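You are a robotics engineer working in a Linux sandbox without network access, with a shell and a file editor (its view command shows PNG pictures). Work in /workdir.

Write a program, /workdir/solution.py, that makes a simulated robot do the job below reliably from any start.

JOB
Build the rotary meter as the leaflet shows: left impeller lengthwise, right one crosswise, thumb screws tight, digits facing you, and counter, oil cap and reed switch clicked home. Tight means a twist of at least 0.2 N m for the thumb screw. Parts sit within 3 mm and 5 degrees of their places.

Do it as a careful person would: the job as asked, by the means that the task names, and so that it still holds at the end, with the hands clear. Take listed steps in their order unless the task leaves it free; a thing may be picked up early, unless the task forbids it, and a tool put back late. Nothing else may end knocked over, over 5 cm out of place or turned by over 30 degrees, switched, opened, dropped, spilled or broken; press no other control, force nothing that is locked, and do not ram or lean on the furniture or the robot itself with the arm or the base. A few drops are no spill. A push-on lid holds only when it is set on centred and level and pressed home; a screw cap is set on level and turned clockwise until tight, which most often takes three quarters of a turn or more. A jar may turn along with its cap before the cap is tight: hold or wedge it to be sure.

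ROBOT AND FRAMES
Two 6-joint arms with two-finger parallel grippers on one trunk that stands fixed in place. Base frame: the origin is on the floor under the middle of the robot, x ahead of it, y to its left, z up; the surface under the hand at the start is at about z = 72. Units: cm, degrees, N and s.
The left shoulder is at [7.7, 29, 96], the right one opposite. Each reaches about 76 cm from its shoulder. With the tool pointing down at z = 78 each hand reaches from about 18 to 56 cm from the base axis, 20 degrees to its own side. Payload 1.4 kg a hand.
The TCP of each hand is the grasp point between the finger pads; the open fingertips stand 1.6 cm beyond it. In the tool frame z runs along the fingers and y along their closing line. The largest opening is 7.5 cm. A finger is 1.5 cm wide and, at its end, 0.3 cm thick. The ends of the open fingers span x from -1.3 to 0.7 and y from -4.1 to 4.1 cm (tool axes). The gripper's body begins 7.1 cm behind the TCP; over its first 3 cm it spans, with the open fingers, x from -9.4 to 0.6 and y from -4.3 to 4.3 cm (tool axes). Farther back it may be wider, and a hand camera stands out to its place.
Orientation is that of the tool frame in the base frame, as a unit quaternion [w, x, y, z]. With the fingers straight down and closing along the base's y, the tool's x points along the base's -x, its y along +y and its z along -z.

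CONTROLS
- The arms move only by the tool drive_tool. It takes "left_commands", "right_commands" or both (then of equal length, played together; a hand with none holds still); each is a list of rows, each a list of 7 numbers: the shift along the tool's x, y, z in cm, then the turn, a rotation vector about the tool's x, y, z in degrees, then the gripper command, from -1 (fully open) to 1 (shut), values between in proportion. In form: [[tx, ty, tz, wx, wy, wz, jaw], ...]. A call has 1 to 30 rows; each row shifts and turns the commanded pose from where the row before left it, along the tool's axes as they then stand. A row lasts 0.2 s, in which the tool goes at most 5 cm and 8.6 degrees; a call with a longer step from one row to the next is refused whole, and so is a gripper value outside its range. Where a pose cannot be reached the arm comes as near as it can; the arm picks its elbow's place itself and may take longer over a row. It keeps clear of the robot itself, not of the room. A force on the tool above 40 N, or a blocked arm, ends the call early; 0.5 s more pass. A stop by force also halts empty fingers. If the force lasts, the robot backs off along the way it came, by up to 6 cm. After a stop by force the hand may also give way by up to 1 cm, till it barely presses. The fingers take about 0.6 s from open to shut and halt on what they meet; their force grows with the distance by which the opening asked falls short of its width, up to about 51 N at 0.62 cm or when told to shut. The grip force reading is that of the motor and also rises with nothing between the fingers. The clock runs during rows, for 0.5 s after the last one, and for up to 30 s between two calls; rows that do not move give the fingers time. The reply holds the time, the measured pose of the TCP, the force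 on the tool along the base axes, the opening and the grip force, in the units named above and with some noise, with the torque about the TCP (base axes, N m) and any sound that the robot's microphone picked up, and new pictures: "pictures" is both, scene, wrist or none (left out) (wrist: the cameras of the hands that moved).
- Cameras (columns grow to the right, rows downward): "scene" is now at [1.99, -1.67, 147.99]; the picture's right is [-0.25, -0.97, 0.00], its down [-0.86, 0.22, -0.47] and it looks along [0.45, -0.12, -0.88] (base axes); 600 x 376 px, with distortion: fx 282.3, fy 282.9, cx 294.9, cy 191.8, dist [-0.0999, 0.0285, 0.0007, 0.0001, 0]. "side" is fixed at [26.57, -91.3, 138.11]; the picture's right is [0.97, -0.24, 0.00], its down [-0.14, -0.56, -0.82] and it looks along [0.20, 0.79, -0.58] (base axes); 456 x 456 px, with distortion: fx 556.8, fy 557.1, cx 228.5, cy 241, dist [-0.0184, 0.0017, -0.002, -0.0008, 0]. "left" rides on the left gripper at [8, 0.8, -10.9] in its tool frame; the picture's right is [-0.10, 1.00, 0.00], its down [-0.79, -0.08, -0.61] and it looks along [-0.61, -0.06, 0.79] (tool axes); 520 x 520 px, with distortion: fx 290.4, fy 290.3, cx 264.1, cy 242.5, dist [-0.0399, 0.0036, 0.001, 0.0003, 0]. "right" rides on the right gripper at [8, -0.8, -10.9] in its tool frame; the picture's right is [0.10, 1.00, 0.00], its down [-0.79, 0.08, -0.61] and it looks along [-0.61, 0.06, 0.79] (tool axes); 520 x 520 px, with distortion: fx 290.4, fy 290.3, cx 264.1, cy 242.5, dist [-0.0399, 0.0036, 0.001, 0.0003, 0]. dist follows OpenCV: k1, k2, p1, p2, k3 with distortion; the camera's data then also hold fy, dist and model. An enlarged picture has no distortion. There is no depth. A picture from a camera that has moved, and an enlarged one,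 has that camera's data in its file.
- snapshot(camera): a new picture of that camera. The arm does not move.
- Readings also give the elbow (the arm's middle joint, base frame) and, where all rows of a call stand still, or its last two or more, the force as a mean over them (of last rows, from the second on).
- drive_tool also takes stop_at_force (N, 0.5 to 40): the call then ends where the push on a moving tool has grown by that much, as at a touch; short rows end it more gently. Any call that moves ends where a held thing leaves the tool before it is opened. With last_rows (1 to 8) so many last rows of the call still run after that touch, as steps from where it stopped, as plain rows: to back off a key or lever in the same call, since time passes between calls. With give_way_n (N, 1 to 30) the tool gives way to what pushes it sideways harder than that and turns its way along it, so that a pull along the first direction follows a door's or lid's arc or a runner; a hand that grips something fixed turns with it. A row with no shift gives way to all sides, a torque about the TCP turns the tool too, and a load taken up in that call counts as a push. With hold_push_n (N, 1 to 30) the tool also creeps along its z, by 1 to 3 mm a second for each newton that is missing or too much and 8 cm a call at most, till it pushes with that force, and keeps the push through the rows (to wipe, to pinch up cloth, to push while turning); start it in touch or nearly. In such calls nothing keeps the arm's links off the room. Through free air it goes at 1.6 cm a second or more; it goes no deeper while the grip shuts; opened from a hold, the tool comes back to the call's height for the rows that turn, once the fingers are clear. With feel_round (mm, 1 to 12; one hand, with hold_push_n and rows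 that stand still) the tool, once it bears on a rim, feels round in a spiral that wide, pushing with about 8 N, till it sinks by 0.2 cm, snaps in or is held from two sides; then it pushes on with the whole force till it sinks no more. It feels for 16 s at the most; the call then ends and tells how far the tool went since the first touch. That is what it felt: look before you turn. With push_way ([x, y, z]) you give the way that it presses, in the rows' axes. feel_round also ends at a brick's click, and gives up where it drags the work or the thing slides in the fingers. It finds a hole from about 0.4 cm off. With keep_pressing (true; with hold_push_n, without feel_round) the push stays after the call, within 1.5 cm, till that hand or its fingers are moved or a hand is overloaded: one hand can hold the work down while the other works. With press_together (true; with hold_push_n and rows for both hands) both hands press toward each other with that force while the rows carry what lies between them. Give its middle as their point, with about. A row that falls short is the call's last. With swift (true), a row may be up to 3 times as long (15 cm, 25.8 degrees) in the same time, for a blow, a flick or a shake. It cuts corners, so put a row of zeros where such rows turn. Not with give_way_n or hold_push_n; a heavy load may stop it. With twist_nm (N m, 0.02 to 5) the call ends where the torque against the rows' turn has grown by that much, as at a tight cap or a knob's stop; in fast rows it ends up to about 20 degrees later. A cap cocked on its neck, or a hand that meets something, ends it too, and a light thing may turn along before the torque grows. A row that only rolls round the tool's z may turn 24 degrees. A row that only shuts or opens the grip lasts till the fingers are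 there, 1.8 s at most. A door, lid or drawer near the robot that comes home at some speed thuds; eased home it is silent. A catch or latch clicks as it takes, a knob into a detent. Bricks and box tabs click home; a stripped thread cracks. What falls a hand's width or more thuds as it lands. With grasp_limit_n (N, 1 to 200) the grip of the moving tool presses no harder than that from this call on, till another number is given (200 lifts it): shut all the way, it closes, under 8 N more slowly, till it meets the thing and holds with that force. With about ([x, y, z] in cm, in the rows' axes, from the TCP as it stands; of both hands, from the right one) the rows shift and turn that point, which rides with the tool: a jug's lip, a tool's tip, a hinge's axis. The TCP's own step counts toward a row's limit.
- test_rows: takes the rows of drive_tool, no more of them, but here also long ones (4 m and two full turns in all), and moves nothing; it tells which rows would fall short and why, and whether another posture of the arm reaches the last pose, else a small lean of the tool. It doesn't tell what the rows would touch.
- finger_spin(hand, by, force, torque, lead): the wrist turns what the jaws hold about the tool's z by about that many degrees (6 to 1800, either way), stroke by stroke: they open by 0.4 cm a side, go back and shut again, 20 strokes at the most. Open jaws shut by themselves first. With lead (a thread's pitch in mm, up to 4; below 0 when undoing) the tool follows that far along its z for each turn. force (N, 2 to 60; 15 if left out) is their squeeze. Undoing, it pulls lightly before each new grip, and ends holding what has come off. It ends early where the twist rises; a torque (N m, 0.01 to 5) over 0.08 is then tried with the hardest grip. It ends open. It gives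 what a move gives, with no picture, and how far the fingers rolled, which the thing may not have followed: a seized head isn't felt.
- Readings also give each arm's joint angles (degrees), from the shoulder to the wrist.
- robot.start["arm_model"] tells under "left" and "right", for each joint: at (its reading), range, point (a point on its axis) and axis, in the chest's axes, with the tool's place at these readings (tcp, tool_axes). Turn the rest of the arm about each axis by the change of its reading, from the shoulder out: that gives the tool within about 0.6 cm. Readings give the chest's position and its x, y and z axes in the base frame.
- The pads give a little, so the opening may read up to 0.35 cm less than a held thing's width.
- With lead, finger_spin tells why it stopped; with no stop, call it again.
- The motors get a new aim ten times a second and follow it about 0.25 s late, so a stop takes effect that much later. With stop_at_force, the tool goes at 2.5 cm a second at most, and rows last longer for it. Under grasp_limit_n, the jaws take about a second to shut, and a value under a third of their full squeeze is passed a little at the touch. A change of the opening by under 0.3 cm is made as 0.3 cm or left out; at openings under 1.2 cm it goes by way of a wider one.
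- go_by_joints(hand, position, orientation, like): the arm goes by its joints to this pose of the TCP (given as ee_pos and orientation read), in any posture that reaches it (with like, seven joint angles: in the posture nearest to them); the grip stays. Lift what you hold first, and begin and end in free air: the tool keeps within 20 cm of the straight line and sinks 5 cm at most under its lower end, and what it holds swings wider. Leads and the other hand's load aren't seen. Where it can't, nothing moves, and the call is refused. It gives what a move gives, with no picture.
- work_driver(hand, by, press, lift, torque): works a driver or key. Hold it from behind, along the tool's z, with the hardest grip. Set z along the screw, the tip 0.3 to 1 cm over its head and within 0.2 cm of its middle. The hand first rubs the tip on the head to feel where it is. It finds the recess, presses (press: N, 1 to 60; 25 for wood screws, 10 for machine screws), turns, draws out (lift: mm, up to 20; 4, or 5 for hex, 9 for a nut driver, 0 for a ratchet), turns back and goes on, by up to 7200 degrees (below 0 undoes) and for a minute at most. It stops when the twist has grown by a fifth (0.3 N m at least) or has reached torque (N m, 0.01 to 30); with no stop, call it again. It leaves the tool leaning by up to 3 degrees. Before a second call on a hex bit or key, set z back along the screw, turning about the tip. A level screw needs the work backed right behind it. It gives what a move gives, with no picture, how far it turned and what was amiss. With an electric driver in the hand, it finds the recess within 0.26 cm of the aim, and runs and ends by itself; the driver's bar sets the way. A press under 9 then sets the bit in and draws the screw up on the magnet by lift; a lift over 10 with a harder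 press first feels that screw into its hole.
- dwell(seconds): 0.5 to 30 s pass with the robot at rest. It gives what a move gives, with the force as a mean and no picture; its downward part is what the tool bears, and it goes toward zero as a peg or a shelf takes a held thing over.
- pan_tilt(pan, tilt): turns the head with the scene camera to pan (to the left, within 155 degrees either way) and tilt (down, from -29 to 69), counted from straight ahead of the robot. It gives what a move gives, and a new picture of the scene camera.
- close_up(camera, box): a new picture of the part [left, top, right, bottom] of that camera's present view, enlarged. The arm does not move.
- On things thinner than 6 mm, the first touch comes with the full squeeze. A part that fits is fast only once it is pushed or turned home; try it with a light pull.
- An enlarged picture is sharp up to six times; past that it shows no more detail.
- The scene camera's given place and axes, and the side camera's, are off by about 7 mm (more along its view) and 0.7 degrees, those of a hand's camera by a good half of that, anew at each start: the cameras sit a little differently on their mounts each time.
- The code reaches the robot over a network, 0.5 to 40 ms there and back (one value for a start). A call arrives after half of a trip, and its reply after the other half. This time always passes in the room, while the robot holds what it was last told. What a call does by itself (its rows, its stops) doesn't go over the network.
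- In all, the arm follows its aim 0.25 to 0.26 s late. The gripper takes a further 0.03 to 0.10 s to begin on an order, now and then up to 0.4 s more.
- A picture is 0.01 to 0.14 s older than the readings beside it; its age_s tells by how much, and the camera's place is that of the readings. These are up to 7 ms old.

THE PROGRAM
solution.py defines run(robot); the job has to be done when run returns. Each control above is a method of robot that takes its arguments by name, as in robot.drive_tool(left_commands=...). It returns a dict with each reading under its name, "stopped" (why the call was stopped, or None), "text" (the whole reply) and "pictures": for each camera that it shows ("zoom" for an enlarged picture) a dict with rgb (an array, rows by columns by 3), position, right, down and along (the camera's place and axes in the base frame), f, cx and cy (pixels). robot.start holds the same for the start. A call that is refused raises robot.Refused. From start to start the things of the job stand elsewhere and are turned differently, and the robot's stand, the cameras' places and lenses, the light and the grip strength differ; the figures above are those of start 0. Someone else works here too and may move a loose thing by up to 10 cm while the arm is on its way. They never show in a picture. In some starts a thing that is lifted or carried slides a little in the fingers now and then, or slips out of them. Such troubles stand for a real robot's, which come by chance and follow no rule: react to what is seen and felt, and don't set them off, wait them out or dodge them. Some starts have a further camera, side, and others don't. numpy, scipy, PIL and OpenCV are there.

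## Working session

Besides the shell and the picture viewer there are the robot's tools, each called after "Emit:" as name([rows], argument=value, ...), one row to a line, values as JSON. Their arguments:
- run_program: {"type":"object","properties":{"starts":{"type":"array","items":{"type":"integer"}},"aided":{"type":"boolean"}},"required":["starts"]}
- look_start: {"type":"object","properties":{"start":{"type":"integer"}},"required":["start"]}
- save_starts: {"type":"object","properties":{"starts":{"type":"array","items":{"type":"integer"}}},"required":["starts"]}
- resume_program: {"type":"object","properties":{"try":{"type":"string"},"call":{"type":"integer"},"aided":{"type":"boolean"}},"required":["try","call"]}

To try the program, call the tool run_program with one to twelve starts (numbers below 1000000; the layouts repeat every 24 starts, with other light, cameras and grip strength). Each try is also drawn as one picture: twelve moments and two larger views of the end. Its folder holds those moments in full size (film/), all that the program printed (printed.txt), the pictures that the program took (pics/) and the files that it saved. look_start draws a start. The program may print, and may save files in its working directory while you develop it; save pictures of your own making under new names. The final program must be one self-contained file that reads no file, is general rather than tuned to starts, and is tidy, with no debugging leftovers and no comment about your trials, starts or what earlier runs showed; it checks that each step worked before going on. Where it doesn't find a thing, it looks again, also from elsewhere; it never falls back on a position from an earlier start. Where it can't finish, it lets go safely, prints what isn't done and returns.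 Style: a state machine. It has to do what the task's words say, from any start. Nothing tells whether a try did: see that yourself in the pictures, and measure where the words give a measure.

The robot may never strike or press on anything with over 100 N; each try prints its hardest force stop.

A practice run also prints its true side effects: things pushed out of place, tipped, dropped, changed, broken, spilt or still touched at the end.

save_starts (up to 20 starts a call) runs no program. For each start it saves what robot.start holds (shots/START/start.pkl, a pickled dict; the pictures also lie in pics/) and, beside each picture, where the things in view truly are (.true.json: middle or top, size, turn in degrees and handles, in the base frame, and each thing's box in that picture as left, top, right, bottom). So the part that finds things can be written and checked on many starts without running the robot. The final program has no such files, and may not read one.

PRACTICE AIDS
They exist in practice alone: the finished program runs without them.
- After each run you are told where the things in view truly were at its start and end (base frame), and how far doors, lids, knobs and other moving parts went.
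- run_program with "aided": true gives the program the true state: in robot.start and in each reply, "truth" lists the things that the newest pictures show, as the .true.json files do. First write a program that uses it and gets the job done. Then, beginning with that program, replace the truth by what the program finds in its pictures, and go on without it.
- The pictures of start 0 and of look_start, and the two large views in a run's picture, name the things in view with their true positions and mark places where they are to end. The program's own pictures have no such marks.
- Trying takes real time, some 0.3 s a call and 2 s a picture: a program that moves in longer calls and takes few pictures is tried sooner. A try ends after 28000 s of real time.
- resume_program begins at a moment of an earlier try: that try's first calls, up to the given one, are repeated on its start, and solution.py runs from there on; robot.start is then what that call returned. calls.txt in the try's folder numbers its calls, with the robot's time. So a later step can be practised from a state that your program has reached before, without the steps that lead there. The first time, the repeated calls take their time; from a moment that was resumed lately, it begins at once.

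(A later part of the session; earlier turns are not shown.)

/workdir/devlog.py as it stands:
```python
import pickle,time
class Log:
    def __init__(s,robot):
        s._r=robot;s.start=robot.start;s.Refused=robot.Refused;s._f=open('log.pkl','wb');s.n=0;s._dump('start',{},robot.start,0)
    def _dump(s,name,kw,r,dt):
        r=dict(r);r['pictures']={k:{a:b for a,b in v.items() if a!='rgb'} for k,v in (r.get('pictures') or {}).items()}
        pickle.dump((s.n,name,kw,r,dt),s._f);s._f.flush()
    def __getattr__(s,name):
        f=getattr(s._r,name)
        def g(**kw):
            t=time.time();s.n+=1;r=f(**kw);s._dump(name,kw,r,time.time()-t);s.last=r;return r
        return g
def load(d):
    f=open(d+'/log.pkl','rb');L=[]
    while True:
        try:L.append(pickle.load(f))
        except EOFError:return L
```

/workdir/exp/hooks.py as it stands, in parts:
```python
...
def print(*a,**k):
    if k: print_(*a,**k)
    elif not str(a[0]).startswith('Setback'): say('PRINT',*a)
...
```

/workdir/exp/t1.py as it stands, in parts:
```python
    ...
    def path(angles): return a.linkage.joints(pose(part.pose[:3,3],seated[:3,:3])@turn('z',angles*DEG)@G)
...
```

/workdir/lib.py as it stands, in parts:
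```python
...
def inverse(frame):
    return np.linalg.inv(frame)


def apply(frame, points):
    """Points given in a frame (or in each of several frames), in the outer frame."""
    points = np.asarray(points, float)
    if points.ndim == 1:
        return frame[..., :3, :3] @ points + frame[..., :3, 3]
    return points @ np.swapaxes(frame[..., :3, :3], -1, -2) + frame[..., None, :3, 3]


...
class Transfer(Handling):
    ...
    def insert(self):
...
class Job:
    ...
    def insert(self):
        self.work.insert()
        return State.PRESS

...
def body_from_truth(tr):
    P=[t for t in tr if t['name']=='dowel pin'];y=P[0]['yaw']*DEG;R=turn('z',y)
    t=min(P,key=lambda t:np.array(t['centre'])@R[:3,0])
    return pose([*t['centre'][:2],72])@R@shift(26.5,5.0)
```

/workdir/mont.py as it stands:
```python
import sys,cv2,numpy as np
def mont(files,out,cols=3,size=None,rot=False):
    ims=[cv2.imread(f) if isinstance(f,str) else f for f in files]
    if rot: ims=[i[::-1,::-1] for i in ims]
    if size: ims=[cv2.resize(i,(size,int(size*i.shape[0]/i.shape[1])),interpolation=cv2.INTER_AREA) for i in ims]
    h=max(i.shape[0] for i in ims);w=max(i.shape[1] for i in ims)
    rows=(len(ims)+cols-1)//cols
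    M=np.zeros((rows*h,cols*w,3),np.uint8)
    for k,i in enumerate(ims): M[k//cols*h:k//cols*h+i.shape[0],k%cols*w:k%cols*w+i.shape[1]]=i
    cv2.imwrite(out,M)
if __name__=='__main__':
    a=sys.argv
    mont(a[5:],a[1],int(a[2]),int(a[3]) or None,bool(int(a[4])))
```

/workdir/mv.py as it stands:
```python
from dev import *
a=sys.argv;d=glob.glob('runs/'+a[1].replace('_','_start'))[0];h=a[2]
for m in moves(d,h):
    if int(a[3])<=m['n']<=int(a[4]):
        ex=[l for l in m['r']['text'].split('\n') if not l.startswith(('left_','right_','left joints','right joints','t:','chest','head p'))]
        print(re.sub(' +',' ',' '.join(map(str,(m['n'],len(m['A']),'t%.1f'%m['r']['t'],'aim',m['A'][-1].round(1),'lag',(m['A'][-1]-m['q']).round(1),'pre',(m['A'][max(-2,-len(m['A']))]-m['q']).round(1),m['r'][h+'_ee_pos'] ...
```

```bash
cd /workdir && grep -E "^\s=|SETBACK|^PLAN|press" runs/019_start2/out.txt | cut -c1-190 | sed -n 14,75p
```

```text
	press 3 2 #168 t310 [0.77 -0.34 0.01] F [-0.6, 0.1, 5.1]
	press 3 2 #177 t323 [0.54 -0.03 0.07] F [-1.9, 1.6, 4.4]
	press 3 2 #187 t337 [-0.06 -0.05 -1.12] F [2.6, -1.7, 3.5]
	= left dowel pin [0.05 -0.07 0.03 -0.67 0.49 -0.26] TRUE [-4.6 1.8 6.5] foot 4.7 yaw -60 tilt 0 belief [-4.55 1.87 6.53] yaw -60 tilt 1
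	press 8 0.0 #188 t339 [-0.02 -0.05 0.02] F [-2.9, 0.9, 9.9]
	= left dowel pin [-0.03 -0.06 -0.01 -0.58 0.6 -0.29] TRUE [-4.6 1.8 6.5] foot 4.7 yaw -60 tilt 0 belief [-4.56 1.79 6.49] yaw -60 tilt 1
	= left dowel pin [0.03 -0.01 0.04 -0.71 0.04 -0.82] TRUE [-4.6 1.8 6.5] foot 4.7 yaw -60 tilt 0 belief [-4.62 1.83 6.54] yaw -61 tilt 1
PLAN dowel pin -> right dowel pin left c1.3 w0.80 pinch [0. 0. 2.7] rel25 [-18. 29. 125. 7. 16. -45.] [-44. 66. 44. 44. -2. 6.]
	= right dowel pin [0.02 0.02 0.03 0.7 0.33 0.39] TRUE [4.6 1.8 6.5] foot 4.7 yaw -80 tilt 1 belief [4.6 1.83 6.53] yaw -80 tilt 1
	press 8 0.0 #222 t385 [0.12 -0.2 0.08] F [4.0, -4.4, 13.2]
	= right dowel pin [-0.03 -0.25 0.28 1.29 0.93 0.2 ] TRUE [4.7 1.8 6.8] foot 5.0 yaw -80 tilt 2 belief [4.9 1.81 6.78] yaw -80 tilt 1
	= right dowel pin [-0.01 0.01 -0.09 -0.31 -0.26 -0.35] TRUE [4.6 1.8 6.5] foot 4.7 yaw -79 tilt 0 belief [4.58 1.78 6.41] yaw -80 tilt 1
PLAN head plate -> head plate right c1.2 w5.90 pinch [0. 0. 1.15] rel15 [1. 58. 72. 41. 12. -54.] [31. 48. 77. 47. 12. -58.]
SETBACK #231 t404 the head plate lies a little differently
PLAN head plate -> head plate right c1.2 w5.90 pinch [0. 0. 1.15] rel15 [0. 57. 73. 40. 12. -55.] [31. 48. 77. 47. 12. -58.]
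	= head plate [-0.03 0.09 0.07 -0.72 0.73 0.11] TRUE [-0.1 0.1 6.7] foot 5.9 yaw 0 tilt 1 belief [-0.1 -0.02 6.67] yaw 0 tilt 1
	press 6 0.0 #265 t447 [0.03 0.16 -0.07] F [-3.6, -2.0, 4.7]
	= head plate [-0.04 0.23 0.12 -0.59 0.76 0.19] TRUE [-0.1 0.1 6.6] foot 5.9 yaw 0 tilt 1 belief [-0.24 -0.04 6.73] yaw 0 tilt 1
	= head plate [0.08 0.03 0.08 -0.39 0.06 -0.03] TRUE [-0.1 0.1 6.6] foot 5.9 yaw 0 tilt 0 belief [-0.03 0.08 6.68] yaw -0 tilt 1
PLAN ball bearing -> left ball bearing right c2.1 w2.20 pinch [0. 0. 1.2] rel10 [61. 51. 86. 34. 4. -28.] [32. 52. 68. 50. -3. 13.]
SETBACK #272 t462 the ball bearing lies a little differently
PLAN ball bearing -> left ball bearing right c2.0 w2.20 pinch [0. 0. 1.2] rel10 [61. 52. 84. 35. 4. -28.] [32. 52. 68. 50. -3. 13.]
	= left ball bearing [-0.04 0.01 0.42 -1.05 0.28 -0.44] TRUE [-1.5 0.1 7.7] foot 7.1 yaw -88 tilt 1 belief [-1.62 -0.03 7.57] yaw -70 tilt 1
	= left ball bearing [-0. 0.08 0.48 -0.99 0.23 -0.4 ] TRUE [-1.6 0.1 7.7] foot 7.1 yaw -88 tilt 1 belief [-1.68 0.01 7.64] yaw -70 tilt 1
SETBACK #300 t502 the left ball bearing does not sit right
	= left ball bearing [0.07 0.01 0.48 -1.5 1.97 0.01] TRUE [-1.6 0. 7.6] foot 7.0 yaw -87 tilt 2 belief [-1.62 0.09 7.63] yaw -70 tilt 2
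	press 7 1 #305 t512 [0.07 0.1 -0.06] F [-1.2, -1.6, 9.2]
	= left ball bearing [0.01 0.02 0.09 0. 0.33 0.73] TRUE [-1.6 0. 7.2] foot 6.6 yaw -91 tilt 0 belief [-1.62 0.02 7.24] yaw -69 tilt 0
PLAN ball bearing -> right ball bearing right c2.7 w2.20 pinch [0. 0. 1.2] rel-0 [12. 50. 89. 40. -1. 72.] [24. 47. 78. 55. -1. 95.]
	= right ball bearing [-0.13 0.03 0.47 -0.61 1.01 0.62] TRUE [1.7 0. 7.7] foot 7.1 yaw 81 tilt 1 belief [1.56 -0.11 7.62] yaw -9 tilt 1
	= right ball bearing [-0.1 0.08 0.55 -0.48 1.05 0.63] TRUE [1.6 0. 7.7] foot 7.1 yaw 81 tilt 1 belief [1.52 -0.09 7.7 ] yaw -9 tilt 1
SETBACK #343 t562 the right ball bearing does not sit right
	= right ball bearing [-0.06 -0.1 0.39 -2.67 1.66 0.22] TRUE [1.6 0. 7.6] foot 7.0 yaw 82 tilt 4 belief [1.68 -0.04 7.54] yaw -10 tilt 3
	press 7 1 #348 t573 [0.09 0.09 -0.06] F [-0.2, -0.3, 10.8]
	= right ball bearing [0.07 0.02 0.04 0.48 0.33 -1.2 ] TRUE [1.6 0. 7.2] foot 6.6 yaw 84 tilt 0 belief [1.58 0.07 7.19] yaw -11 tilt 0
PLAN timing gear -> left timing gear right c0.9 w3.10 pinch [0. 0. 0.85] rel-0 [-14. 25. 140. 15. -0. 46.] [38. 51. 69. 60. -1. -91.]
SETBACK #354 t584 the timing gear lies a little differently
PLAN timing gear -> left timing gear right c0.8 w3.10 pinch [0. 0. 0.85] rel-0 [52. 38. 114. 27. -1. -38.] [38. 51. 70. 60. -1. -91.]
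	= left timing gear [-0.1 0.08 -0.1 -0.69 0.49 -0.01] TRUE [-1.5 0.1 8.4] foot 7.7 yaw 117 tilt 1 belief [-1.68 -0.1 8.3 ] yaw 40 tilt 1
	press 6 0.0 #375 t627 [0.05 0.26 -0.02] F [0.4, -0.1, 9.7]
	= left timing gear [-0.1 0.22 -0.03 -0.55 0.47 0.1 ] TRUE [-1.5 0.1 8.4] foot 7.7 yaw 117 tilt 1 belief [-1.82 -0.1 8.37] yaw 40 tilt 1
	= left timing gear [0.01 -0.01 -0.06 0.03 -0.07 -1.05] TRUE [-1.6 0. 8.4] foot 7.7 yaw 116 tilt 0 belief [-1.59 0.01 8.34] yaw 39 tilt 1
PLAN timing gear -> right timing gear right c0.7 w3.10 pinch [0. 0. 0.85] rel-0 [1. 24. 140. 16. -1. -49.] [24. 47. 75. 57. -1. 85.]
	= right timing gear [-0.09 0. -0.08 -0.17 0.49 0.15] TRUE [1.6 0. 8.4] foot 7.7 yaw 69 tilt 1 belief [1.6 -0.09 8.32] yaw -110 tilt 0
	press 6 0.0 #405 t676 [0.08 0.08 -0.06] F [0.0, -0.2, 10.1]
	= right timing gear [-0.08 0.11 -0.05 -0.16 0.47 0.18] TRUE [1.6 0. 8.4] foot 7.7 yaw 69 tilt 1 belief [1.49 -0.08 8.36] yaw -110 tilt 0
	= right timing gear [0.04 0.01 0.02 0.17 0.42 0.1 ] TRUE [1.6 0. 8.4] foot 7.7 yaw 69 tilt 0 belief [1.59 0.05 8.42] yaw -110 tilt 0
PLAN magnet coupling -> magnet coupling right c0.6 w2.20 pinch [0. 0. 0.95] rel15 [62. 59. 71. 37. 8. -35.] [33. 44. 77. 44. 1. -6.]
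	= magnet coupling [-0.01 -0.01 -0.09 -1.31 -0.12 0.06] TRUE [-1.6 0. 9.7] foot 9.1 yaw -73 tilt 1 belief [-1.61 -0.01 9.61] yaw -60 tilt 2
	press 6 0.0 #435 t718 [0.1 0.14 -0. ] F [-1.2, -0.7, 9.0]
	= magnet coupling [0.05 0.06 0.03 -1.14 -0.14 0.05] TRUE [-1.6 0. 9.7] foot 9.1 yaw -73 tilt 1 belief [-1.67 0.04 9.73] yaw -60 tilt 2
	= magnet coupling [0.02 -0.01 0.04 -0.01 0.06 0.52] TRUE [-1.6 0. 9.7] foot 9.1 yaw -73 tilt 0 belief [-1.59 0.02 9.74] yaw -59 tilt 1
PLAN gear cover -> mat right c5.4 w5.90 pinch [0. 0. 2.] rel15 [19. 66. 55. 48. 10. -45.] [63. 53. 80. 32. -2. 4.]
	= mat [0.03 0.35 0.5 0.89 0.14 0.3 ] TRUE [-17.7 -17.7 2.5] foot 0.0 yaw 150 tilt 0 belief [-18.31 -17.96 2.91] yaw 150 tilt 1
	= mat [0.14 0.29 0.52 0.72 0.05 0.21] TRUE [-17.7 -17.7 2.5] foot 0.0 yaw 150 tilt 0 belief [-18.26 -17.86 2.92] yaw 150 tilt 1
SETBACK #469 t768 the gear cover has to be taken anew
	= mat [0.02 0.02 0.21 0.22 0.49 0.36] TRUE [-17.7 -17.7 2.4] foot 0.0 yaw 150 tilt 0 belief [-18.01 -17.96 2.61] yaw 150 tilt 0
PLAN gear cover -> gear cover left c1.6 w5.90 pinch [0. 0. 2.] rel25 [-46. 28. 128. 31. 24. -107.] [-40. 57. 55. 51. -19. 49.]
	press 3 2 #499 t822 [-0.18 0.79 -1.42] F [-3.2, 2.4, -4.0]
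	press 6 2 #507 t836 [0.15 -0.23 -0.03] F [5.2, -3.5, 6.4]
	press 6 2 #509 t843 [-0.05 -0.06 -0.01] F [-0.7, 0.2, 4.6]
	press 6 2 #511 t850 [0. -0.05 0.03] F [-4.8, 4.1, 4.2]
```

```bash
cd /workdir && awk '/^PLAN dowel pin -> left/,/#187 t337/' runs/019_start2/out.txt | cut -c1-150 | sed -n '8,60p'; echo; awk '/#499 t822/,/^PLAN thumb/' runs/019_start2/out.txt | cut -c1-170 | grep -vE "GRASP|APPROACH|CARRY|LIFT|RELEASE|CHOOSE"| head -70
```

```text
	trim 0.0 x5 [0.07 -0.08] [-0.01 -0.02 -0. 0.34 -0.15 -0.35] h0.23
	#141 l pin m0.79 n87 s1.9 [-0.07 -0.11 -0.01 -0.01 0.07 -0.2 ] 
	trim 0.0 x1 [-0.06 -0.13] [-0.03 -0.05 0.01 0.62 -0.24 -0.52] h0.25
	#143 l pin m0.78 n87 s0.5 [0.02 0.01 -0. -0.01 0.01 0.03] 
	trim 0.0 x0 [-0.02 -0.04] [-0.02 -0.04 0. 0.62 -0.23 -0.49] h0.25
LIFT #145 t278
	#147 l pin m0.77 n64 s0.9 [-0.07 -0.02 0.09 -0.7 0.04 0.28] 
	in hand [0.04 0.01 -0.07 0.14 -0.21 0.26] w 0.66 TRUE [-21. -5.1 4.7] foot 2.9 yaw 0 tilt 1 belief [-21.22 -5.37 4.68] yaw -0 tilt 1
CARRY #147 t281
	#149 l pin m0.85 n62 s0.5 [-0.02 0.05 0.05 -0.01 -0.02 0.27] 
	#150 l body m0.77 n575 s1.0 [0.03 -0.01 -0.03 0.12 -0.17 0.08] 
INSERT #150 t286
	#153 l pin m0.84 n62 s0.4 [-0.02 0.04 0.04 -0.02 -0.02 0.12] 
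	#154 l body m0.83 n576 s1.3 [-0.02 -0.04 -0.01 0.03 -0.17 0.09] 
	trim 1.2 x5 [-0.08 0.09] [-0.15 0.13 0.07 0.61 0.45 -0.02] h2.21
	#160 l pin m0.84 n62 s0.4 [-0.02 0.03 0.03 -0.02 -0.02 0.01] 
	#161 l body m0.81 n496 s1.2 [-0.02 -0.08 0. 0.02 -0.13 0.02] 
	trim 1.2 x3 [-0.18 0.06] [-0.02 0.02 0.01 0.61 0.1 -0.02] h2.18
	#165 l pin m0.82 n63 s0.3 [-0.01 0.02 0.02 -0.01 -0. 0.13] 
	#166 l body m0.82 n487 s0.9 [-0.05 -0.03 -0.03 0.01 -0.01 0.01] 
	trim 1.2 x0 [-0.06 -0.01] [-0.06 -0.01 0.01 0.6 0.12 -0.16] h2.20
	press 3 2 #168 t310 [0.77 -0.34 0.01] F [-0.6, 0.1, 5.1]
	#171 l pin m0.84 n64 s0.4 [-0.01 0.03 0.03 0.02 0.02 -0.05] 
	#172 l body m0.82 n567 s1.8 [-0.08 -0.09 -0.01 0.11 -0.14 -0.08] 
	trim 1.2 x1 [0.11 -0.1 ] [-0.05 -0.04 0. 0.78 0. -0.09] h1.83
	#174 l pin m0.84 n64 s0.2 [-0.01 0.02 0.02 -0.02 -0.01 0.11] 
	#175 l body m0.81 n479 s1.1 [0.05 0. -0.01 0. -0.1 0.13] 
	trim 1.2 x0 [-0.01 -0.03] [-0.01 -0.03 -0. 0.8 -0.05 -0.13] h1.83
	press 3 2 #177 t323 [0.54 -0.03 0.07] F [-1.9, 1.6, 4.4]
	#180 l pin m0.86 n64 s0.3 [-0.01 0.02 0.02 0.01 0.02 -0.17] 
	#181 l body m0.81 n473 s1.6 [-0.11 -0.09 -0.01 0.06 -0.04 -0.1 ] 
	trim 1.2 x2 [0.07 -0.11] [-0.01 0.04 0.01 0.94 0.03 0.16] h1.75
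	#184 l pin m0.84 n64 s0.2 [-0.01 0.01 0.01 -0.02 -0.01 0.1 ] 
	#185 l body m0.81 n484 s1.3 [0.07 0.04 -0.01 0.02 -0.12 0.09] 
	trim 1.2 x0 [0.05 0.07] [0.05 0.07 0. 0.98 -0.04 0.12] h1.75
	press 3 2 #187 t337 [-0.06 -0.05 -1.12] F [2.6, -1.7, 3.5]

	press 3 2 #499 t822 [-0.18 0.79 -1.42] F [-3.2, 2.4, -4.0]
	#501 l cover m0.70 n366 s1.3 [0.01 0. -0.01 0.09 0.01 0.09] 
	#502 l body m0.86 n62 s3.1 [-0.22 0.36 -0.24 0.37 0.54 0.16] 
	#502 l plate m0.79 n94 s3.8 [-0.05 -0.03 -0.02 0.29 -0.07 0.38] 
	trim 1.6 x2 [-0.16 0.21] [-0.04 0.05 0.02 -1.18 -0.86 0.11] h2.12
	press 6 2 #507 t836 [0.15 -0.23 -0.03] F [5.2, -3.5, 6.4]
	press 6 2 #509 t843 [-0.05 -0.06 -0.01] F [-0.7, 0.2, 4.6]
	press 6 2 #511 t850 [0. -0.05 0.03] F [-4.8, 4.1, 4.2]
SETBACK #511 t850 the gear cover sticks 0.3 cm above its place
RECOVER #511 t850
	#513 l cover m0.70 n366 s2.5 [0.01 -0.02 -0.02 -0.39 -0.01 0.08] 
	in hand [0.03 -0. 0.07 0.08 -1.44 -0.09] w 5.89 TRUE [-0.3 -0.1 11.1] foot 8.4 yaw 0 tilt 2 belief [-0.12 -0.14 11.1 ] yaw -0 tilt 2
	#515 l cover m0.72 n366 s0.7 [-0. -0.02 -0. -0.42 0.08 -0.06] 
	#516 l body m0.88 n29 s1.3 [0.05 -0.08 0.19 -0.17 -0.09 0.02] 
	#516 l plate m0.83 n62 s3.1 [0.03 -0.07 -0.03 0.16 0.12 -0.12] 
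INSERT #516 t855
	#518 l cover m0.71 n366 s0.5 [-0.01 -0.01 -0. -0.04 0.05 -0.03] 
	#519 l body m0.86 n44 s1.3 [-0.1 0.05 -0.1 0.14 0.17 -0.06] 
	#519 l plate m0.83 n92 s2.6 [-0.02 -0.07 -0.06 0.14 0.09 0.32] 
	trim 3.1 x0 [-0.03 0.02] [-0.03 0.02 0.01 0.86 0.35 -0.01] h3.91
	#522 l cover m0.70 n366 s1.2 [0.01 0. -0.01 0.07 -0.04 0.09] 
	#523 l body m0.95 n59 s2.3 [-0.1 -0.18 -0.1 -0.03 0.17 -0.19] 
	#523 l plate m0.85 n82 s3.4 [0. -0.07 -0. 0.38 0.07 0.24] 
	trim 1.5 x3 [-0.04 -0.08] [0.03 -0.04 -0.01 -0.32 -0.8 -0.03] h2.16
	press 3 2 #528 t874 [-0.23 0.32 -0.9 ] F [-8.4, 5.8, -4.8]
	= gear cover [0.18 -0.11 0.15 0.7 0.96 -0.21] TRUE [0.2 0.1 9.9] foot 7.3 yaw 0 tilt 1 belief [0.13 0.23 9.84] yaw -0 tilt 1
PRESS #528 t874
	press 6 0.0 #529 t876 [0.01 -0.16 0.07] F [0.6, -1.1, 5.1]
	= gear cover [0.18 -0.33 0.64 0.74 0.93 -0.35] TRUE [0.3 0.3 10.4] foot 7.8 yaw 0 tilt 1 belief [0.35 0.23 10.34] yaw -0 tilt 1
CHECK #532 t881
	#533 l body m0.96 n19 s0.6 [-0.01 -0.04 -0.05 -0.01 -0. -0.11] 
	#533 l plate m0.00 n0 s0.0 [0. -0. 0. -0. -0. -0.] REJ
	#534 l cover m0.69 n331 s2.4 [0.14 -0.38 -0.02 -0.26 0.17 -0.49] WIDE(0.48) 
SETBACK #534 t881 the gear cover does not sit right
	= gear cover [0.14 -0.33 0.03 -0.24 0.16 -0.52] TRUE [0.2 0.2 9.7] foot 7.3 yaw 0 tilt 0 belief [0.31 0.15 9.73] yaw -1 tilt 1
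PLAN gear cover -> gear cover right c0.4 w5.90 pinch [0. 0. 2.] rel15 [30. 45. 77. 50. 12. -57.] [31. 45. 77. 50. 12. -57.]
	#539 r cover m0.58 n366 s2.5 [0.24 0.11 -0.13 0.38 -0.34 0.04] 
	#541 r cover m0.58 n366 s1.2 [-0.05 0.08 -0.04 0.09 0.02 0.08] 
	trim 3.6 x1 [0.15 0.23] [0.06 0.02 -0.01 -0.79 1.52 0. ] h4.05
	#543 r cover m0.58 n365 s1.7 [0.07 -0.02 -0.02 0.04 0.04 0.1 ] 
	trim 3.6 x0 [0.12 -0. ] [0.12 -0. -0.02 -0.78 1.49 0.05] h4.06
	#545 r cover m0.59 n366 s1.0 [-0.04 0.03 -0.08 0.07 0.05 -0. ] 
	trim 0.0 x0 [0.03 0.08] [0.03 0.08 -0.02 0.58 -0.45 -0.22] h0.26
	#549 r cover m0.57 n366 s0.5 [-0. 0.05 0.02 0.31 0.07 -0.05] 
	in hand [-0.04 0.01 -0.1 0.48 -0.81 0.18] w 5.88 TRUE [0.1 0.3 11.7] foot 9.1 yaw 0 tilt 1 belief [0.27 0.36 11.66] yaw -1 tilt 2
	#551 r cover m0.57 n366 s0.9 [-0.01 -0. -0.02 -0.12 -0. 0.15] 
	#552 r body m0.82 n98 s3.6 [0.03 -0.15 -0.04 0.33 0.39 -0.19] 
	#552 r plate m0.82 n114 s4.0 [-0.03 -0.18 0.19 -0.11 -0.04 -0.17] 
INSERT #552 t914
	#554 r cover m0.58 n366 s0.4 [-0. 0. -0. 0.03 0.08 -0. ] 
	#555 r body m0.75 n121 s4.3 [0.04 0.06 -0.02 0.78 -0.01 -0.15] 
	#555 r plate m0.79 n97 s4.7 [-0.03 -0.19 0.16 -0.05 -0.06 -0.06] 
	trim 3.1 x1 [0.05 0.05] [0.04 0.04 -0.02 0.78 0.93 -0.12] h3.93
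	#557 r cover m0.57 n366 s0.2 [0. 0.01 -0.01 0.01 0.02 -0.01] 
	#558 r body m0.73 n119 s3.2 [-0. 0.05 -0.05 0.52 0.02 -0.02] 
	#558 r plate m0.78 n103 s3.8 [-0.02 -0.16 0.17 -0.06 -0.09 -0.05] 
	trim 3.1 x0 [0.04 0.02] [0.04 0.02 -0.01 0.87 0.95 -0.12] h3.92
	#561 r cover m0.55 n366 s1.2 [0. -0.01 -0.01 -0.09 0.04 -0.06] 
	#562 r body m0.66 n138 s1.3 [0.01 -0.02 -0.04 0.1 -0.14 0.06] 
	#562 r plate m0.79 n77 s4.9 [-0.01 -0.22 0.18 0.04 0.02 -0.2 ] 
	trim 1.6 x2 [-0.14 -0.03] [-0.04 0. 0.01 1.17 0.13 -0.11] h1.61
	= gear cover [-0.1 -0.09 0.13 -1.63 0.74 -0.04] TRUE [0.1 0. 10. ] foot 7.3 yaw 0 tilt 2 belief [0.02 -0.07 9.83] yaw -0 tilt 2
PRESS #565 t929
	press 6 0.0 #566 t931 [0.03 0.15 -0.03] F [-3.5, -2.8, 2.8]
	= gear cover [0.15 -0.02 0.32 -1.45 0.4 -0.09] TRUE [0. 0.2 10.1] foot 7.5 yaw 0 tilt 1 belief [-0.05 0.17 10.02] yaw -0 tilt 2
CHECK #569 t936
	#570 r body m0.64 n109 s1.7 [0.06 0.17 -0.13 0.13 -0.08 0.09] 
	#570 r plate m0.69 n34 s3.0 [-0. 0.16 -0.21 -0.05 0.03 -0.13] 
	#571 r cover m0.56 n366 s2.1 [0.31 -0.11 0.04 -0.01 0.09 -0.2 ] WIDE(0.54) 
SETBACK #571 t936 the gear cover does not sit right
```

```bash
cd /workdir && ./py mv.py 019_2 left 160 188 | cut -c1-150; echo; ./py mv.py 019_2 left 219 224| cut -c1-150; echo; ./py mv.py 019_2 left 526 531| cut -c1-150; cat > /tmp/a.py <<'EOF'
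from dev import *
L=load('runs/019_start2');B=body_from_truth(L[0][3]['truth'])
for n in (160,165,166,167,168,171,174,176,184,186):
    c=[t for t in L[n][3].get('truth',[]) if t['name']=='dowel pin' and t['centre'][2]>76]
    print(n,L[n][1],[(apply(inverse(B),t['centre']).round(2),t['tilt']) for t in c])
EOF
./py /tmp/a.py
```

```text
162 4 t299.2 aim [-37. 57.9 52. 51.5 -6.1 27.5] lag [-0.1 -0.5 -0.1 0.1 -0.1 0. ] pre [-0.1 -0.5 -0.1 1.2 -1.3 0. ] [48.81, -1.78, 82.7] F [1.1, -0.8,
163 4 t300.5 aim [-36.9 57.9 52.1 51.4 -6.2 27.5] lag [ 0. -0.5 -0.2 -0.2 0.2 0. ] pre [-0. -0.4 -0.3 1.2 -1. 0. ] [48.59, -1.82, 82.65] F [-4.7, 3.3,
164 4 t301.9 aim [-36.9 57.9 52.1 51.4 -6. 27.5] lag [ 0. -0.4 -0.3 -0.1 -0.1 -0. ] pre [ 0. -0.4 -0.3 -0.1 1.3 -0. ] [48.68, -1.73, 82.68] F [-2.8, 2
167 8 t304.4 aim [-36.9 62. 52.1 50. -7.3 27.5] lag [ 0. 2.3 -0.1 -1.2 -1.2 -0.1] pre [ 0. 2.3 -0.1 -1.2 -1.2 -0.1] [48.55, -1.69, 81.52] F [-6.7, 5.3
168 23 t309.5 aim [-36.9 61.9 53.5 52.1 -6.1 27.5] lag [-0. 2.2 1.1 2.4 -0.4 -0.1] pre [-0. 2.2 1.1 2.4 -0.4 -0.1] [49.12, -1.88, 81.51] F [-0.6, 0.1,
169 8 t311.7 aim [-36.9 57.9 52.1 52.3 -6.4 27.6] lag [ 0. 0. -0.7 0.4 -0.1 -0. ] pre [-0. -2. 0.7 1.7 -1.2 -0.2] [48.43, -1.59, 82.79] F [-5.3, 3.5, 
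170 5 t313.2 aim [-36.9 58.1 52.4 51.2 -6.3 27.6] lag [ 0.1 -0.5 -0.1 -0.6 -0. -0.1] pre [ 0.1 1.5 -0.4 -1.6 -0.1 -0.1] [48.38, -1.67, 82.28] F [0.3, 
173 4 t315.1 aim [-37. 58.2 52.3 51.3 -6.2 27.6] lag [-0.1 -0.4 -0.2 -0.1 0. -0. ] pre [ 0.1 -0.5 -0.1 -1.4 -0.1 -0. ] [48.53, -1.71, 82.31] F [-0.6, 
176 7 t317.5 aim [-37. 61.9 52.3 49.4 -7.6 27.6] lag [ 0. 2.4 -0.4 -1.1 -1.2 0. ] pre [ 0. 2.4 -0.4 -1.1 -1.2 0. ] [48.52, -1.88, 81.5] F [-7.8, 6.3, 
177 23 t322.7 aim [-37. 61.8 53.8 51.6 -6.3 27.6] lag [-0.1 2.2 1.4 1.5 -0.5 -0.2] pre [-0.1 2.2 1.4 1.5 -0.5 -0.2] [48.91, -1.82, 81.52] F [-1.9, 1.6
178 7 t324.6 aim [-37. 57.9 52. 52.4 -6.2 27.8] lag [ 0. -0.8 0. -0.9 0.1 0. ] pre [-0.1 -2.8 1.8 0.5 -1.1 -0.2] [48.07, -1.44, 82.34] F [-4.9, 2.6, -
179 6 t326.3 aim [-37. 58.2 52.2 51.1 -5.7 27.8] lag [ 0. -0.8 0.3 -1. 0.1 0.1] pre [ 0. 1.2 0.2 -2.2 1.4 0.1] [48.54, -1.63, 82.2] F [-2.2, 1.0, -1.4
182 4 t328.1 aim [-37. 58.6 51.7 51.6 -6.2 27.8] lag [-0.2 -0.5 -0.1 -0.2 0. 0.1] pre [-0.2 -0.8 0.3 -1.7 -1.2 0.1] [48.71, -1.67, 82.22] F [1.6, -2.1
183 4 t329.4 aim [-36.8 58.6 51.7 51.5 -6.6 27.8] lag [ 0.1 -0.5 -0.1 -0.2 -0.2 0. ] pre [-0.1 -0.4 -0.1 -0.1 -1.4 0. ] [48.64, -1.78, 82.22] F [-3.9,
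186 7 t331.7 aim [-36.8 62.1 51.7 49.4 -4.7 27.8] lag [ 0. 2.2 -0. -2.3 1.5 0.1] pre [ 0. 2.2 -0. -2.3 1.5 0.1] [48.55, -1.59, 81.46] F [-6.5, 3.8, 3.
187 23 t336.9 aim [-36.9 62.2 53. 52.5 -6. 27.7] lag [-0. 1. 1.1 1.5 0.4 -0.2] pre [-0. 1. 1.1 1.5 0.4 -0.2] [48.42, -1.59, 80.35] F [2.6, -1.7, 3.5] 
188 7 t338.8 aim [-36.9 65.7 54.2 52.8 -6.1 27.9] lag [ 0. 4.4 2. 1.9 0.5 -0. ] pre [ 0. 4.4 2. 1.9 0.5 -0. ] [48.31, -1.56, 80.13] F [-2.9, 0.9, 9.9]

221 8 t383.4 aim [-44.4 70.4 37.4 47. -1.9 10.9] lag [-0. 1.3 0.4 -0.7 0.1 0.1] pre [-0. 1.3 0.4 -0.7 0.1 0.1] [48.06, -10.82, 80.92] F [-5.7, 4.9, 1.
222 7 t385.4 aim [-44.4 74.3 39. 51.7 -1.9 10.7] lag [ 0. 4.5 2.8 3.5 0.2 -0.2] pre [ 0. 4.5 2.8 3.5 0.2 -0.2] [48.0, -10.83, 80.65] F [4.0, -4.4, 13.
223 2 t386.3 aim [-44.4 69.5 35.6 48.2 -2.1 10.9] lag [ 0.2 -3.7 7.8 -5.4 -0.1 0.1] pre [ 0.2 -1.3 9.5 -3.7 0. -0. ] [48.1, -11.14, 81.26] F [-9.3, 8.
224 5 t387.8 aim [-44.6 72.6 28.2 53.1 -2. 10.8] lag [ 0. -1. 4.2 -1.4 0.1 0. ] pre [ 0. -1. 4.2 -1.4 0.1 0. ] [48.82, -11.93, 82.91] F [-4.6, 5.7, 0.

526 4 t866.9 aim [-40. 55.7 47.4 54.3 -18.2 52.8] lag [-0. -2.3 -0.4 -1.9 -0.6 -0. ] pre [ 0. -2.3 -0.2 -0.5 0.6 -0. ] [46.75, -6.32, 85.12] F [-6.9, 
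527 8 t869.0 aim [-40. 60.3 47.4 53. -18.2 53.7] lag [-0. 0.5 -0. -1.9 -0.5 0.8] pre [-0. 0.5 -0. -1.9 -0.5 0.8] [47.02, -6.6, 83.82] F [-0.1, -0.2, 0
528 23 t874.2 aim [-40. 60.3 47.7 54.8 -17.2 53.1] lag [-0. -0.7 0.8 -0.9 0.3 -0.1] pre [-0. -0.7 0.8 -0.9 0.3 -0.1] [46.83, -6.3, 82.95] F [-8.4, 5.8
529 7 t876.1 aim [-39.9 63. 47.9 56.4 -16.3 53.2] lag [ 0.1 1.3 2.1 -0.1 1.1 0.2] pre [ 0.1 1.3 2.1 -0.1 1.1 0.2] [46.8, -6.38, 82.84] F [0.6, -1.1, 5
530 2 t877.0 aim [-40. 59.4 44.6 54.9 -17.9 53.2] lag [ 0.1 -1.7 -0.7 -1.8 -0.5 0.1] pre [ 0.1 0.1 0.9 -1.1 0.4 0.2] [46.9, -6.56, 83.58] F [-8.1, 5.9
531 5 t878.6 aim [-40.1 60.9 44.8 56.9 -17.5 53.1] lag [ 0.1 -0.4 1.1 -0.4 -0. 0. ] pre [ 0.1 -0.4 1.1 -0.4 -0. 0. ] [47.19, -6.87, 84.15] F [-2.3, 1.
160 close_up [(array([-4.4,  2.2,  8.7]), 2)]
165 close_up [(array([-4.4,  2.1,  8.7]), 2)]
166 close_up [(array([-4.4,  2.1,  8.7]), 2)]
167 drive_tool [(array([-4.5,  2. ,  7.7]), 1)]
168 drive_tool [(array([-4.3,  2.7,  7.7]), 2)]
171 close_up [(array([-4.6,  1.8,  8.3]), 1)]
174 close_up [(array([-4.5,  2. ,  8.3]), 1)]
176 drive_tool [(array([-4.4,  2.1,  7.7]), 1)]
184 close_up [(array([-4.4,  2.1,  8.2]), 1)]
186 drive_tool [(array([-4.5,  1.9,  7.6]), 1)]
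```

```bash
cd /workdir && ./py mv.py 019_2 left 188 228 | cut -c1-125; echo; ./py mv.py 019_2 left 531 540| cut -c1-125; python3 - <<'EOF'
import sys;sys.path.insert(0,'/workdir')
from devlog import load
L=load('/workdir/runs/019_start2')
for n in (222,223,224): print(L[n][3]['left_joint angles'],L[n][3]['left_orientation'],[[round(x,2) for x in r] for r in L[n][2]['left_commands'][:2]])
EOF
```

```text
188 7 t338.8 aim [-36.9 65.7 54.2 52.8 -6.1 27.9] lag [ 0. 4.4 2. 1.9 0.5 -0. ] pre [ 0. 4.4 2. 1.9 0.5 -0. ] [48.31, -1.56, 
189 2 t339.7 aim [-36.9 60.9 51.9 50.8 -6.5 27.9] lag [ 0. -0.2 0. -0.3 -0.1 0.1] pre [0. 2.2 1.2 0.8 0.1 0.1] [48.42, -1.65,
190 5 t341.3 aim [-36.9 60.7 51.9 50.7 -6.4 27.9] lag [ 0. -0.3 -0.3 -0.1 0.1 -0. ] pre [ 0. -0.3 -0.3 -0.1 0.1 -0. ] [48.41,
191 9 t343.6 aim [-37. 56.8 51.9 53.1 -6.4 27.9] lag [-0. -0.7 0.2 -0.4 0. 0. ] pre [ 0. -2.8 0.2 0.7 -0. 0. ] [48.38, -1.64,
194 21 t349.5 aim [-18.5 20.7 124.3 11.7 16.4 -40.9] lag [ 0.1 -0.2 0.4 -0.4 -0.2 0. ] pre [ 0.6 1.2 1.2 -1.7 1.1 -0.9] [41.5
196 7 t351.7 aim [-19.5 22.3 123.6 12.7 19.1 -41.3] lag [-0.3 -0.1 -0.2 -0. 0.2 -0.1] pre [-0.8 1.4 -1.1 1.1 1.4 -0.9] [41.11
197 7 t353.7 aim [-19.2 24.6 123.6 10.3 18.3 -41.2] lag [-0.1 -0.2 -0.3 0.2 -0.1 0.1] pre [-0.4 1.4 -0.3 -1. -1.4 -0. ] [41.4
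199 10 t356.4 aim [-19.1 28. 123.6 7.8 18.1 -41.2] lag [ 0.1 -0.7 -0.1 -0.7 -0. 0. ] pre [ 0. 0.9 -0.1 -1.8 -1.4 0.1] [40.91,
201 4 t357.9 aim [-19.1 28.3 123.6 7.8 18.3 -41.3] lag [ 0. -0.3 -0.2 0.4 0. -0. ] pre [ 0.1 -0.6 -0.2 -0.9 1.4 0.1] [41.31, 
202 4 t359.3 aim [-19.1 28.3 123.6 7.8 18.2 -41.3] lag [ 0.1 -0.3 -0.2 -0.1 -0. -0. ] pre [ 0. -0.3 -0.2 1. 0.1 -0. ] [41.07,
204 5 t361.0 aim [-19.1 28.7 123.6 7.8 18.2 -41.3] lag [ 0. -0.3 -0.2 -0.1 -0.1 0. ] pre [ 0.1 1.2 -0.2 -0.2 -0. 0. ] [40.96,
205 5 t362.8 aim [-19.1 28.7 123.6 7.8 18.2 -41.3] lag [ 0. -0.4 -0.2 -0.2 -0.1 0. ] pre [ 0. -0.4 -0.2 -0.2 -0.1 0. ] [40.97
206 12 t365.7 aim [-19.1 23.9 123.6 11.7 18.2 -41.3] lag [ 0. -0.6 -0.2 0. 0.1 -0. ] pre [ 0. -2.1 -0.1 1.1 0. -0. ] [40.97, 
208 24 t371.4 aim [-44.3 63.8 39.4 48.2 -2.4 10.6] lag [-0. 0. -0.8 -0. 0.5 -0.3] pre [-0.6 -2.3 0.1 -1. -0.7 0.6] [47.77, -1
211 7 t373.7 aim [-44.3 65.1 39.6 46.3 -1.8 10.9] lag [ 0.1 -0.8 0.1 -0.3 0. 0.1] pre [ 0.1 1.4 -0.1 -1.3 1.3 -0.2] [48.2, -1
214 4 t375.4 aim [-44.4 65.4 39.4 46.6 -1.9 10.9] lag [ 0. -0.5 0.1 -0.3 0. 0. ] pre [ 0.1 -0.8 0.3 0.8 0.1 0. ] [48.15, -10.
215 4 t376.7 aim [-44.4 65.4 39.1 46.8 -1.9 10.8] lag [ 0. -0.5 -0.1 -0.5 -0.3 0. ] pre [ 0. -0.5 0.2 0.6 1. 0.1] [48.11, -10
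216 4 t378.2 aim [-44.4 65.4 39.1 46.8 -2. 10.8] lag [-0. -0.3 -0.3 0.1 -0. -0.2] pre [-0. -0.3 -0.3 -0.9 -1.2 -0.2] [48.23, 
217 4 t379.5 aim [-44.4 65.4 39. 46.9 -2.1 10.9] lag [ 0. -0.5 1.6 -1.4 0. 0.1] pre [-0. -0.5 1.7 -0.3 -1.2 0. ] [48.29, -11.
218 4 t380.9 aim [-44.4 65.4 37.4 48.1 -1.9 10.9] lag [ 0.1 -0.2 0.5 -0.4 0. 0. ] pre [ 0.1 -0.2 2.1 0.3 1.2 0. ] [48.41, -11
221 8 t383.4 aim [-44.4 70.4 37.4 47. -1.9 10.9] lag [-0. 1.3 0.4 -0.7 0.1 0.1] pre [-0. 1.3 0.4 -0.7 0.1 0.1] [48.06, -10.82
222 7 t385.4 aim [-44.4 74.3 39. 51.7 -1.9 10.7] lag [ 0. 4.5 2.8 3.5 0.2 -0.2] pre [ 0. 4.5 2.8 3.5 0.2 -0.2] [48.0, -10.83,
223 2 t386.3 aim [-44.4 69.5 35.6 48.2 -2.1 10.9] lag [ 0.2 -3.7 7.8 -5.4 -0.1 0.1] pre [ 0.2 -1.3 9.5 -3.7 0. -0. ] [48.1, -
224 5 t387.8 aim [-44.6 72.6 28.2 53.1 -2. 10.8] lag [ 0. -1. 4.2 -1.4 0.1 0. ] pre [ 0. -1. 4.2 -1.4 0.1 0. ] [48.82, -11.93
225 6 t389.6 aim [-44.6 71.9 24. 55.2 -2. 10.8] lag [ 0. -1.4 0. -1.9 -0.1 -0. ] pre [ 0. -2.5 4.2 0.1 -0.1 -0. ] [48.18, -11
228 30 t396.7 aim [ 70.3 -20.7 111.1 67.1 1.2 3.5] lag [ 0.8 -0.7 0.6 -1.1 1. -0.5] pre [ 0.1 0.1 -1.6 1.8 1. -0.5] [13.43, 5

531 5 t878.6 aim [-40.1 60.9 44.8 56.9 -17.5 53.1] lag [ 0.1 -0.4 1.1 -0.4 -0. 0. ] pre [ 0.1 -0.4 1.1 -0.4 -0. 0. ] [47.19, 
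532 10 t881.2 aim [-40.1 56.4 43.5 59.1 -17.5 52.9] lag [ 0. -1.3 1.1 -1.4 -0. 0.3] pre [ 0.1 -3.6 2.3 -0.2 -0. -0.5] [46.99,
535 30 t888.6 aim [ 71. -20.1 110.9 67. 1.4 3.6] lag [ 1. -1. 0.8 -0.6 0.8 -0.5] pre [-0.1 -0.2 -0.6 1.7 0.6 0. ] [13.31, 51.
536 2 t889.5 aim [ 70.5 -18.9 110.7 67.5 0.1 4.3] lag [ 0.4 0.2 0.1 -0. -0.3 0.3] pre [ 0.9 -1.1 1. -1.1 1. -0.3] [13.3, 51.3
[44.4, 69.9, 0.0, 35.8, 48.5, 87.9, -10.9] [0.209, 0.456, 0.861, -0.081] [[0.96, -0.2, -0.04, 0.48, 2.21, -0.21, 1.0], [1.53, -0.25, 1.11, 0.47, 2.63, -0.11, 1.0]]
[44.6, 72.9, 0.0, 28.4, 53.3, 88.0, -10.8] [0.205, 0.457, 0.862, -0.08] [[-3.09, 0.46, -2.46, -0.96, -5.76, 0.3, 1.0], [-3.21, 0.49, -2.44, -0.97, -5.76, 0.31, 1.0]]
[44.6, 74.7, 0.0, 21.8, 55.6, 88.0, -10.8] [0.226, 0.455, 0.857, -0.087] [[-0.43, -0.09, -0.34, 0.08, 0.56, 0.04, 0.44], [0.0, -0.0, -0.0, 0.0, 0.0, 0.0, 0.44]]
```

```bash
cd /workdir && ./py mv.py 019_2 left 470 527 | sed 's/\[[0-9.,-]*, [0-9., -]*\] F.*//' | cut -c1-125; python3 - <<'EOF'
import sys;sys.path.insert(0,'/workdir')
from devlog import load
L=load('/workdir/runs/019_start2')
for n in (216,217,218): print(L[n][3]['left_joint angles'],[[round(x,2) for x in r[:6]] for r in L[n][2]['left_commands']])
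EOF
```

```text
471 22 t780.3 aim [ -45.9 14.8 128.4 37.8 24.1 -102.4] lag [ 0. -0.8 0.6 -0.4 -0.2 0.3] pre [-0.5 0.6 1.5 -1.5 1.1 -0.5] 
473 9 t783.0 aim [ -45.9 19.1 127.7 34.7 23.1 -102. ] lag [-0.1 -0.5 -0.3 0.1 -0.1 -0.1] pre [-0.1 0.9 0.4 -1. -1.4 0.8] 
475 15 t786.9 aim [ -45.8 26.9 127.8 28.5 23.2 -102.1] lag [-0.1 -0.2 -0.2 -0.1 0.1 -0.3] pre [-0.2 1.1 -0.3 -1.1 -0. -1.1] 
477 5 t789.0 aim [ -45.7 27.6 127.8 28.5 23.1 -101.9] lag [ 0. -0.3 -0.2 -0.1 -0. 0.1] pre [-0.1 1.1 -0.3 -0. 0.1 -0.1] 
478 5 t790.5 aim [ -45.7 27.5 127.8 28.5 23.1 -101.9] lag [ 0.1 -0.4 -0.1 -0.3 0. -0. ] pre [ 0.1 -0.4 -0.1 -0.3 0. -0. ] 
479 13 t793.8 aim [ -45.8 21.4 127.2 33.2 24. -101.9] lag [-0.1 -1.8 -0.6 0.3 0.7 0. ] pre [ 0. -3.2 -0. 1.3 -0.1 0. ] 
481 30 t801.0 aim [-39.3 52.6 48. 54.4 -19.7 53.3] lag [ 0.6 0.4 -3.1 -1.8 -1.8 1.2] pre [ 0.5 -0.3 -2.3 -1.2 -0.8 -2.3] 
482 5 t802.8 aim [-39.8 50.6 50.5 53.6 -18.6 53. ] lag [ 0.2 -2. -0.7 -1.8 -0.5 -0.2] pre [ 0.7 0.1 0.1 -2.8 -1.8 0.7] 
485 6 t805.1 aim [-39.9 52.1 50. 52.7 -17.8 52.9] lag [ 0.1 -2.5 -0.3 -1.8 -0.6 0.1] pre [ 0.3 -0.3 0.2 -2.9 0.6 -0.8] 
488 4 t807.0 aim [-40.1 52.2 49.4 53.5 -17.8 52.8] lag [-0.1 -2.2 -1.1 -1.1 -0.5 0. ] pre [ 0. -2.3 -0.4 -0. -0.5 -0.8] 
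489 4 t808.4 aim [-40. 52.1 49.2 53.5 -18.1 52.8] lag [-0. -2.3 -0.5 -1.3 -0.5 0.3] pre [-0.1 -2.3 -0.4 0.1 -1.7 -0.6] 
490 4 t809.7 aim [-40. 52.1 48.8 53.9 -17.9 52.9] lag [-0. -2.3 -0.4 -2.3 -0.4 -0.3] pre [-0. -2.2 0.1 -0.7 0.9 0.6] 
493 4 t811.6 aim [-40. 52.1 48. 54.8 -17.9 52.8] lag [ 0.1 -2.2 -0.8 -1.4 -0.6 -0. ] pre [ 0.1 -2.2 0. -0.2 0.7 -0.8] 
494 4 t813.0 aim [-40. 52.1 47.5 55.1 -17.7 52.8] lag [-0. -2.1 -0.8 -1.9 -0.6 0.1] pre [ 0. -2.1 -0.3 -0.5 0.7 0.2] 
497 4 t814.9 aim [-40. 52.1 46.8 55.3 -18. 52.9] lag [ 0. -2.1 -1.4 -1.6 -0.7 0.1] pre [ 0. -2. -0.7 -2.7 -1.9 0.8] 
498 9 t817.3 aim [-40. 57.9 46.8 54.1 -19.2 53.6] lag [ 0. 0.1 -0.4 -2.3 -1.3 0.5] pre [ 0. 0.1 -0.4 -2.3 -1.3 0.5] 
499 23 t822.4 aim [-40.1 58.4 47.1 56.5 -17.2 53. ] lag [-0.2 -1. 0.4 -1. -0.3 -0.5] pre [-0.2 -1. 0.4 -1. -0.3 -0.5] 
500 6 t824.1 aim [-39.9 57.1 45.9 55.6 -18.4 52.9] lag [-0. -2.3 -1. -1.2 -0.6 -0. ] pre [-0.3 -0.1 0.2 -2.4 -1.8 -0.8] 
503 4 t826.1 aim [-39.8 57.1 45.8 56.2 -18.1 52.7] lag [ 0.1 -2.1 -0.2 -1.5 -0.7 -0.1] pre [ 0. -2.1 -0.1 -0.4 0.6 -0.8] 
504 4 t827.5 aim [-39.9 57.2 44.5 57.1 -18. 52.8] lag [ 0. -2.1 -1.2 -0.9 -0.6 0.1] pre [ 0.1 -2.2 0. -0.1 -0.7 -0. ] 
505 8 t829.6 aim [-39.9 61.6 44.5 55.1 -18. 52.8] lag [ 0.1 0. -0.9 -1.9 -0.5 0. ] pre [ 0.1 0. -0.9 -1.9 -0.5 0. ] 
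506 5 t831.1 aim [-39.9 62.2 44.5 57.2 -16.5 52.8] lag [ 0. 0.7 -1.1 0.4 0.9 0.1] pre [ 0. 0.7 -1.1 0.4 0.9 0.1] 
507 23 t836.2 aim [-39.9 63.8 46.1 57.9 -16.1 52.9] lag [-0. 1.7 1.1 1.1 1.6 -0.1] pre [-0. 1.7 1.1 1.1 1.6 -0.1] 
508 5 t837.8 aim [-39.9 62.5 46.1 57.7 -16.8 52. ] lag [-0.1 0.9 0.3 1.4 1. -1. ] pre [-0.1 0.9 0.3 1.4 1. -1. ] 
509 23 t842.9 aim [-39.8 63.9 46.3 57.4 -16.5 53.1] lag [0. 2. 0.8 0.9 1.4 0.1] pre [0. 2. 0.8 0.9 1.4 0.1] 
510 5 t844.4 aim [-39.8 62.2 46.3 57.2 -16.8 52.1] lag [ 0.1 0.4 0.8 0.7 1. -0.8] pre [ 0.1 0.4 0.8 0.7 1. -0.8] 
511 23 t849.5 aim [-39.9 63.9 46.3 57.4 -16.6 53. ] lag [0. 1.5 2. 0.1 1.3 0. ] pre [0. 1.5 2. 0.1 1.3 0. ] 
512 10 t852.1 aim [-40. 57.4 42.8 57.7 -18.6 53. ] lag [-0. -2.4 -3.1 -0.6 -1.3 0. ] pre [ 0. -4.5 0.4 0.5 0.6 0. ] 
514 11 t855.3 aim [-39.8 50.8 50.1 54. -18.4 52.8] lag [-0. -2.7 0.3 -1.9 -0.5 0.3] pre [ 0.5 -4.9 1.1 -3. -1.7 -0.6] 
517 6 t857.6 aim [-39.8 53. 48.7 54.1 -18.4 52.9] lag [ 0. -1.8 -1.7 -1. -0.6 0.1] pre [-0. 0.4 -0.3 -2.2 0.6 0.9] 
520 8 t860.4 aim [-39.8 56.8 48.7 52.6 -18.4 52.9] lag [ 0.1 -0.2 -0.5 -2. -0.6 0.1] pre [ 0.1 -0.2 -0.5 -2. -0.6 0.1] 
521 7 t862.3 aim [-39.8 55.8 48.3 53.7 -18.2 52.8] lag [ 0.1 -2.1 -1.3 -1.1 -0.7 0.1] pre [ 0.2 0.1 -0.9 0.2 0.6 0.2] 
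524 4 t864.2 aim [-39.9 55.7 48.3 53.6 -18.6 52.8] lag [ 0. -2.3 -0.4 -1.4 -0.8 0.1] pre [ 0.1 -2.3 -0.4 -1.3 -2. 0.1] 
525 4 t865.6 aim [-39.9 55.8 47.7 54.1 -18.5 52.8] lag [ 0. -2.1 -1. -1. -0.5 0. ] pre [ 0.1 -2.2 -0.4 0.3 -1.8 0. ] 
526 4 t866.9 aim [-40. 55.7 47.4 54.3 -18.2 52.8] lag [-0. -2.3 -0.4 -1.9 -0.6 -0. ] pre [ 0. -2.3 -0.2 -0.5 0.6 -0. ] 
527 8 t869.0 aim [-40. 60.3 47.4 53. -18.2 53.7] lag [-0. 0.5 -0. -1.9 -0.5 0.8] pre [-0. 0.5 -0. -1.9 -0.5 0.8] 
[44.4, 65.8, 0.0, 39.2, 46.8, 88.1, -10.9] [[-0.51, -0.28, 0.09, 1.06, -1.28, 0.05], [0.0, 0.0, 0.0, 0.0, -0.0, -0.0], [0.0, 0.0, 0.0, 0.0, -0.0, -0.0], [0.46, 0.25, -0.14, -0.99, 1.2, -0.04]]
[44.4, 65.8, 0.0, 37.6, 48.1, 87.9, -10.9] [[0.39, -0.47, -0.07, 1.51, 0.84, -0.05], [0.0, 0.0, 0.0, 0.0, 0.0, 0.0], [0.0, 0.0, 0.0, 0.0, 0.0, 0.0], [-0.43, 0.48, 0.0, -1.47, -0.89, 0.15]]
[44.5, 65.7, 0.0, 36.7, 48.6, 88.1, -10.9] [[0.86, 0.23, -0.18, -0.99, 2.13, -0.05], [0.0, 0.0, 0.0, 0.0, 0.0, -0.0], [0.0, 0.0, 0.0, 0.0, 0.0, -0.0], [-1.34, -0.12, -0.48, 0.75, -2.5, 0.06]]
```

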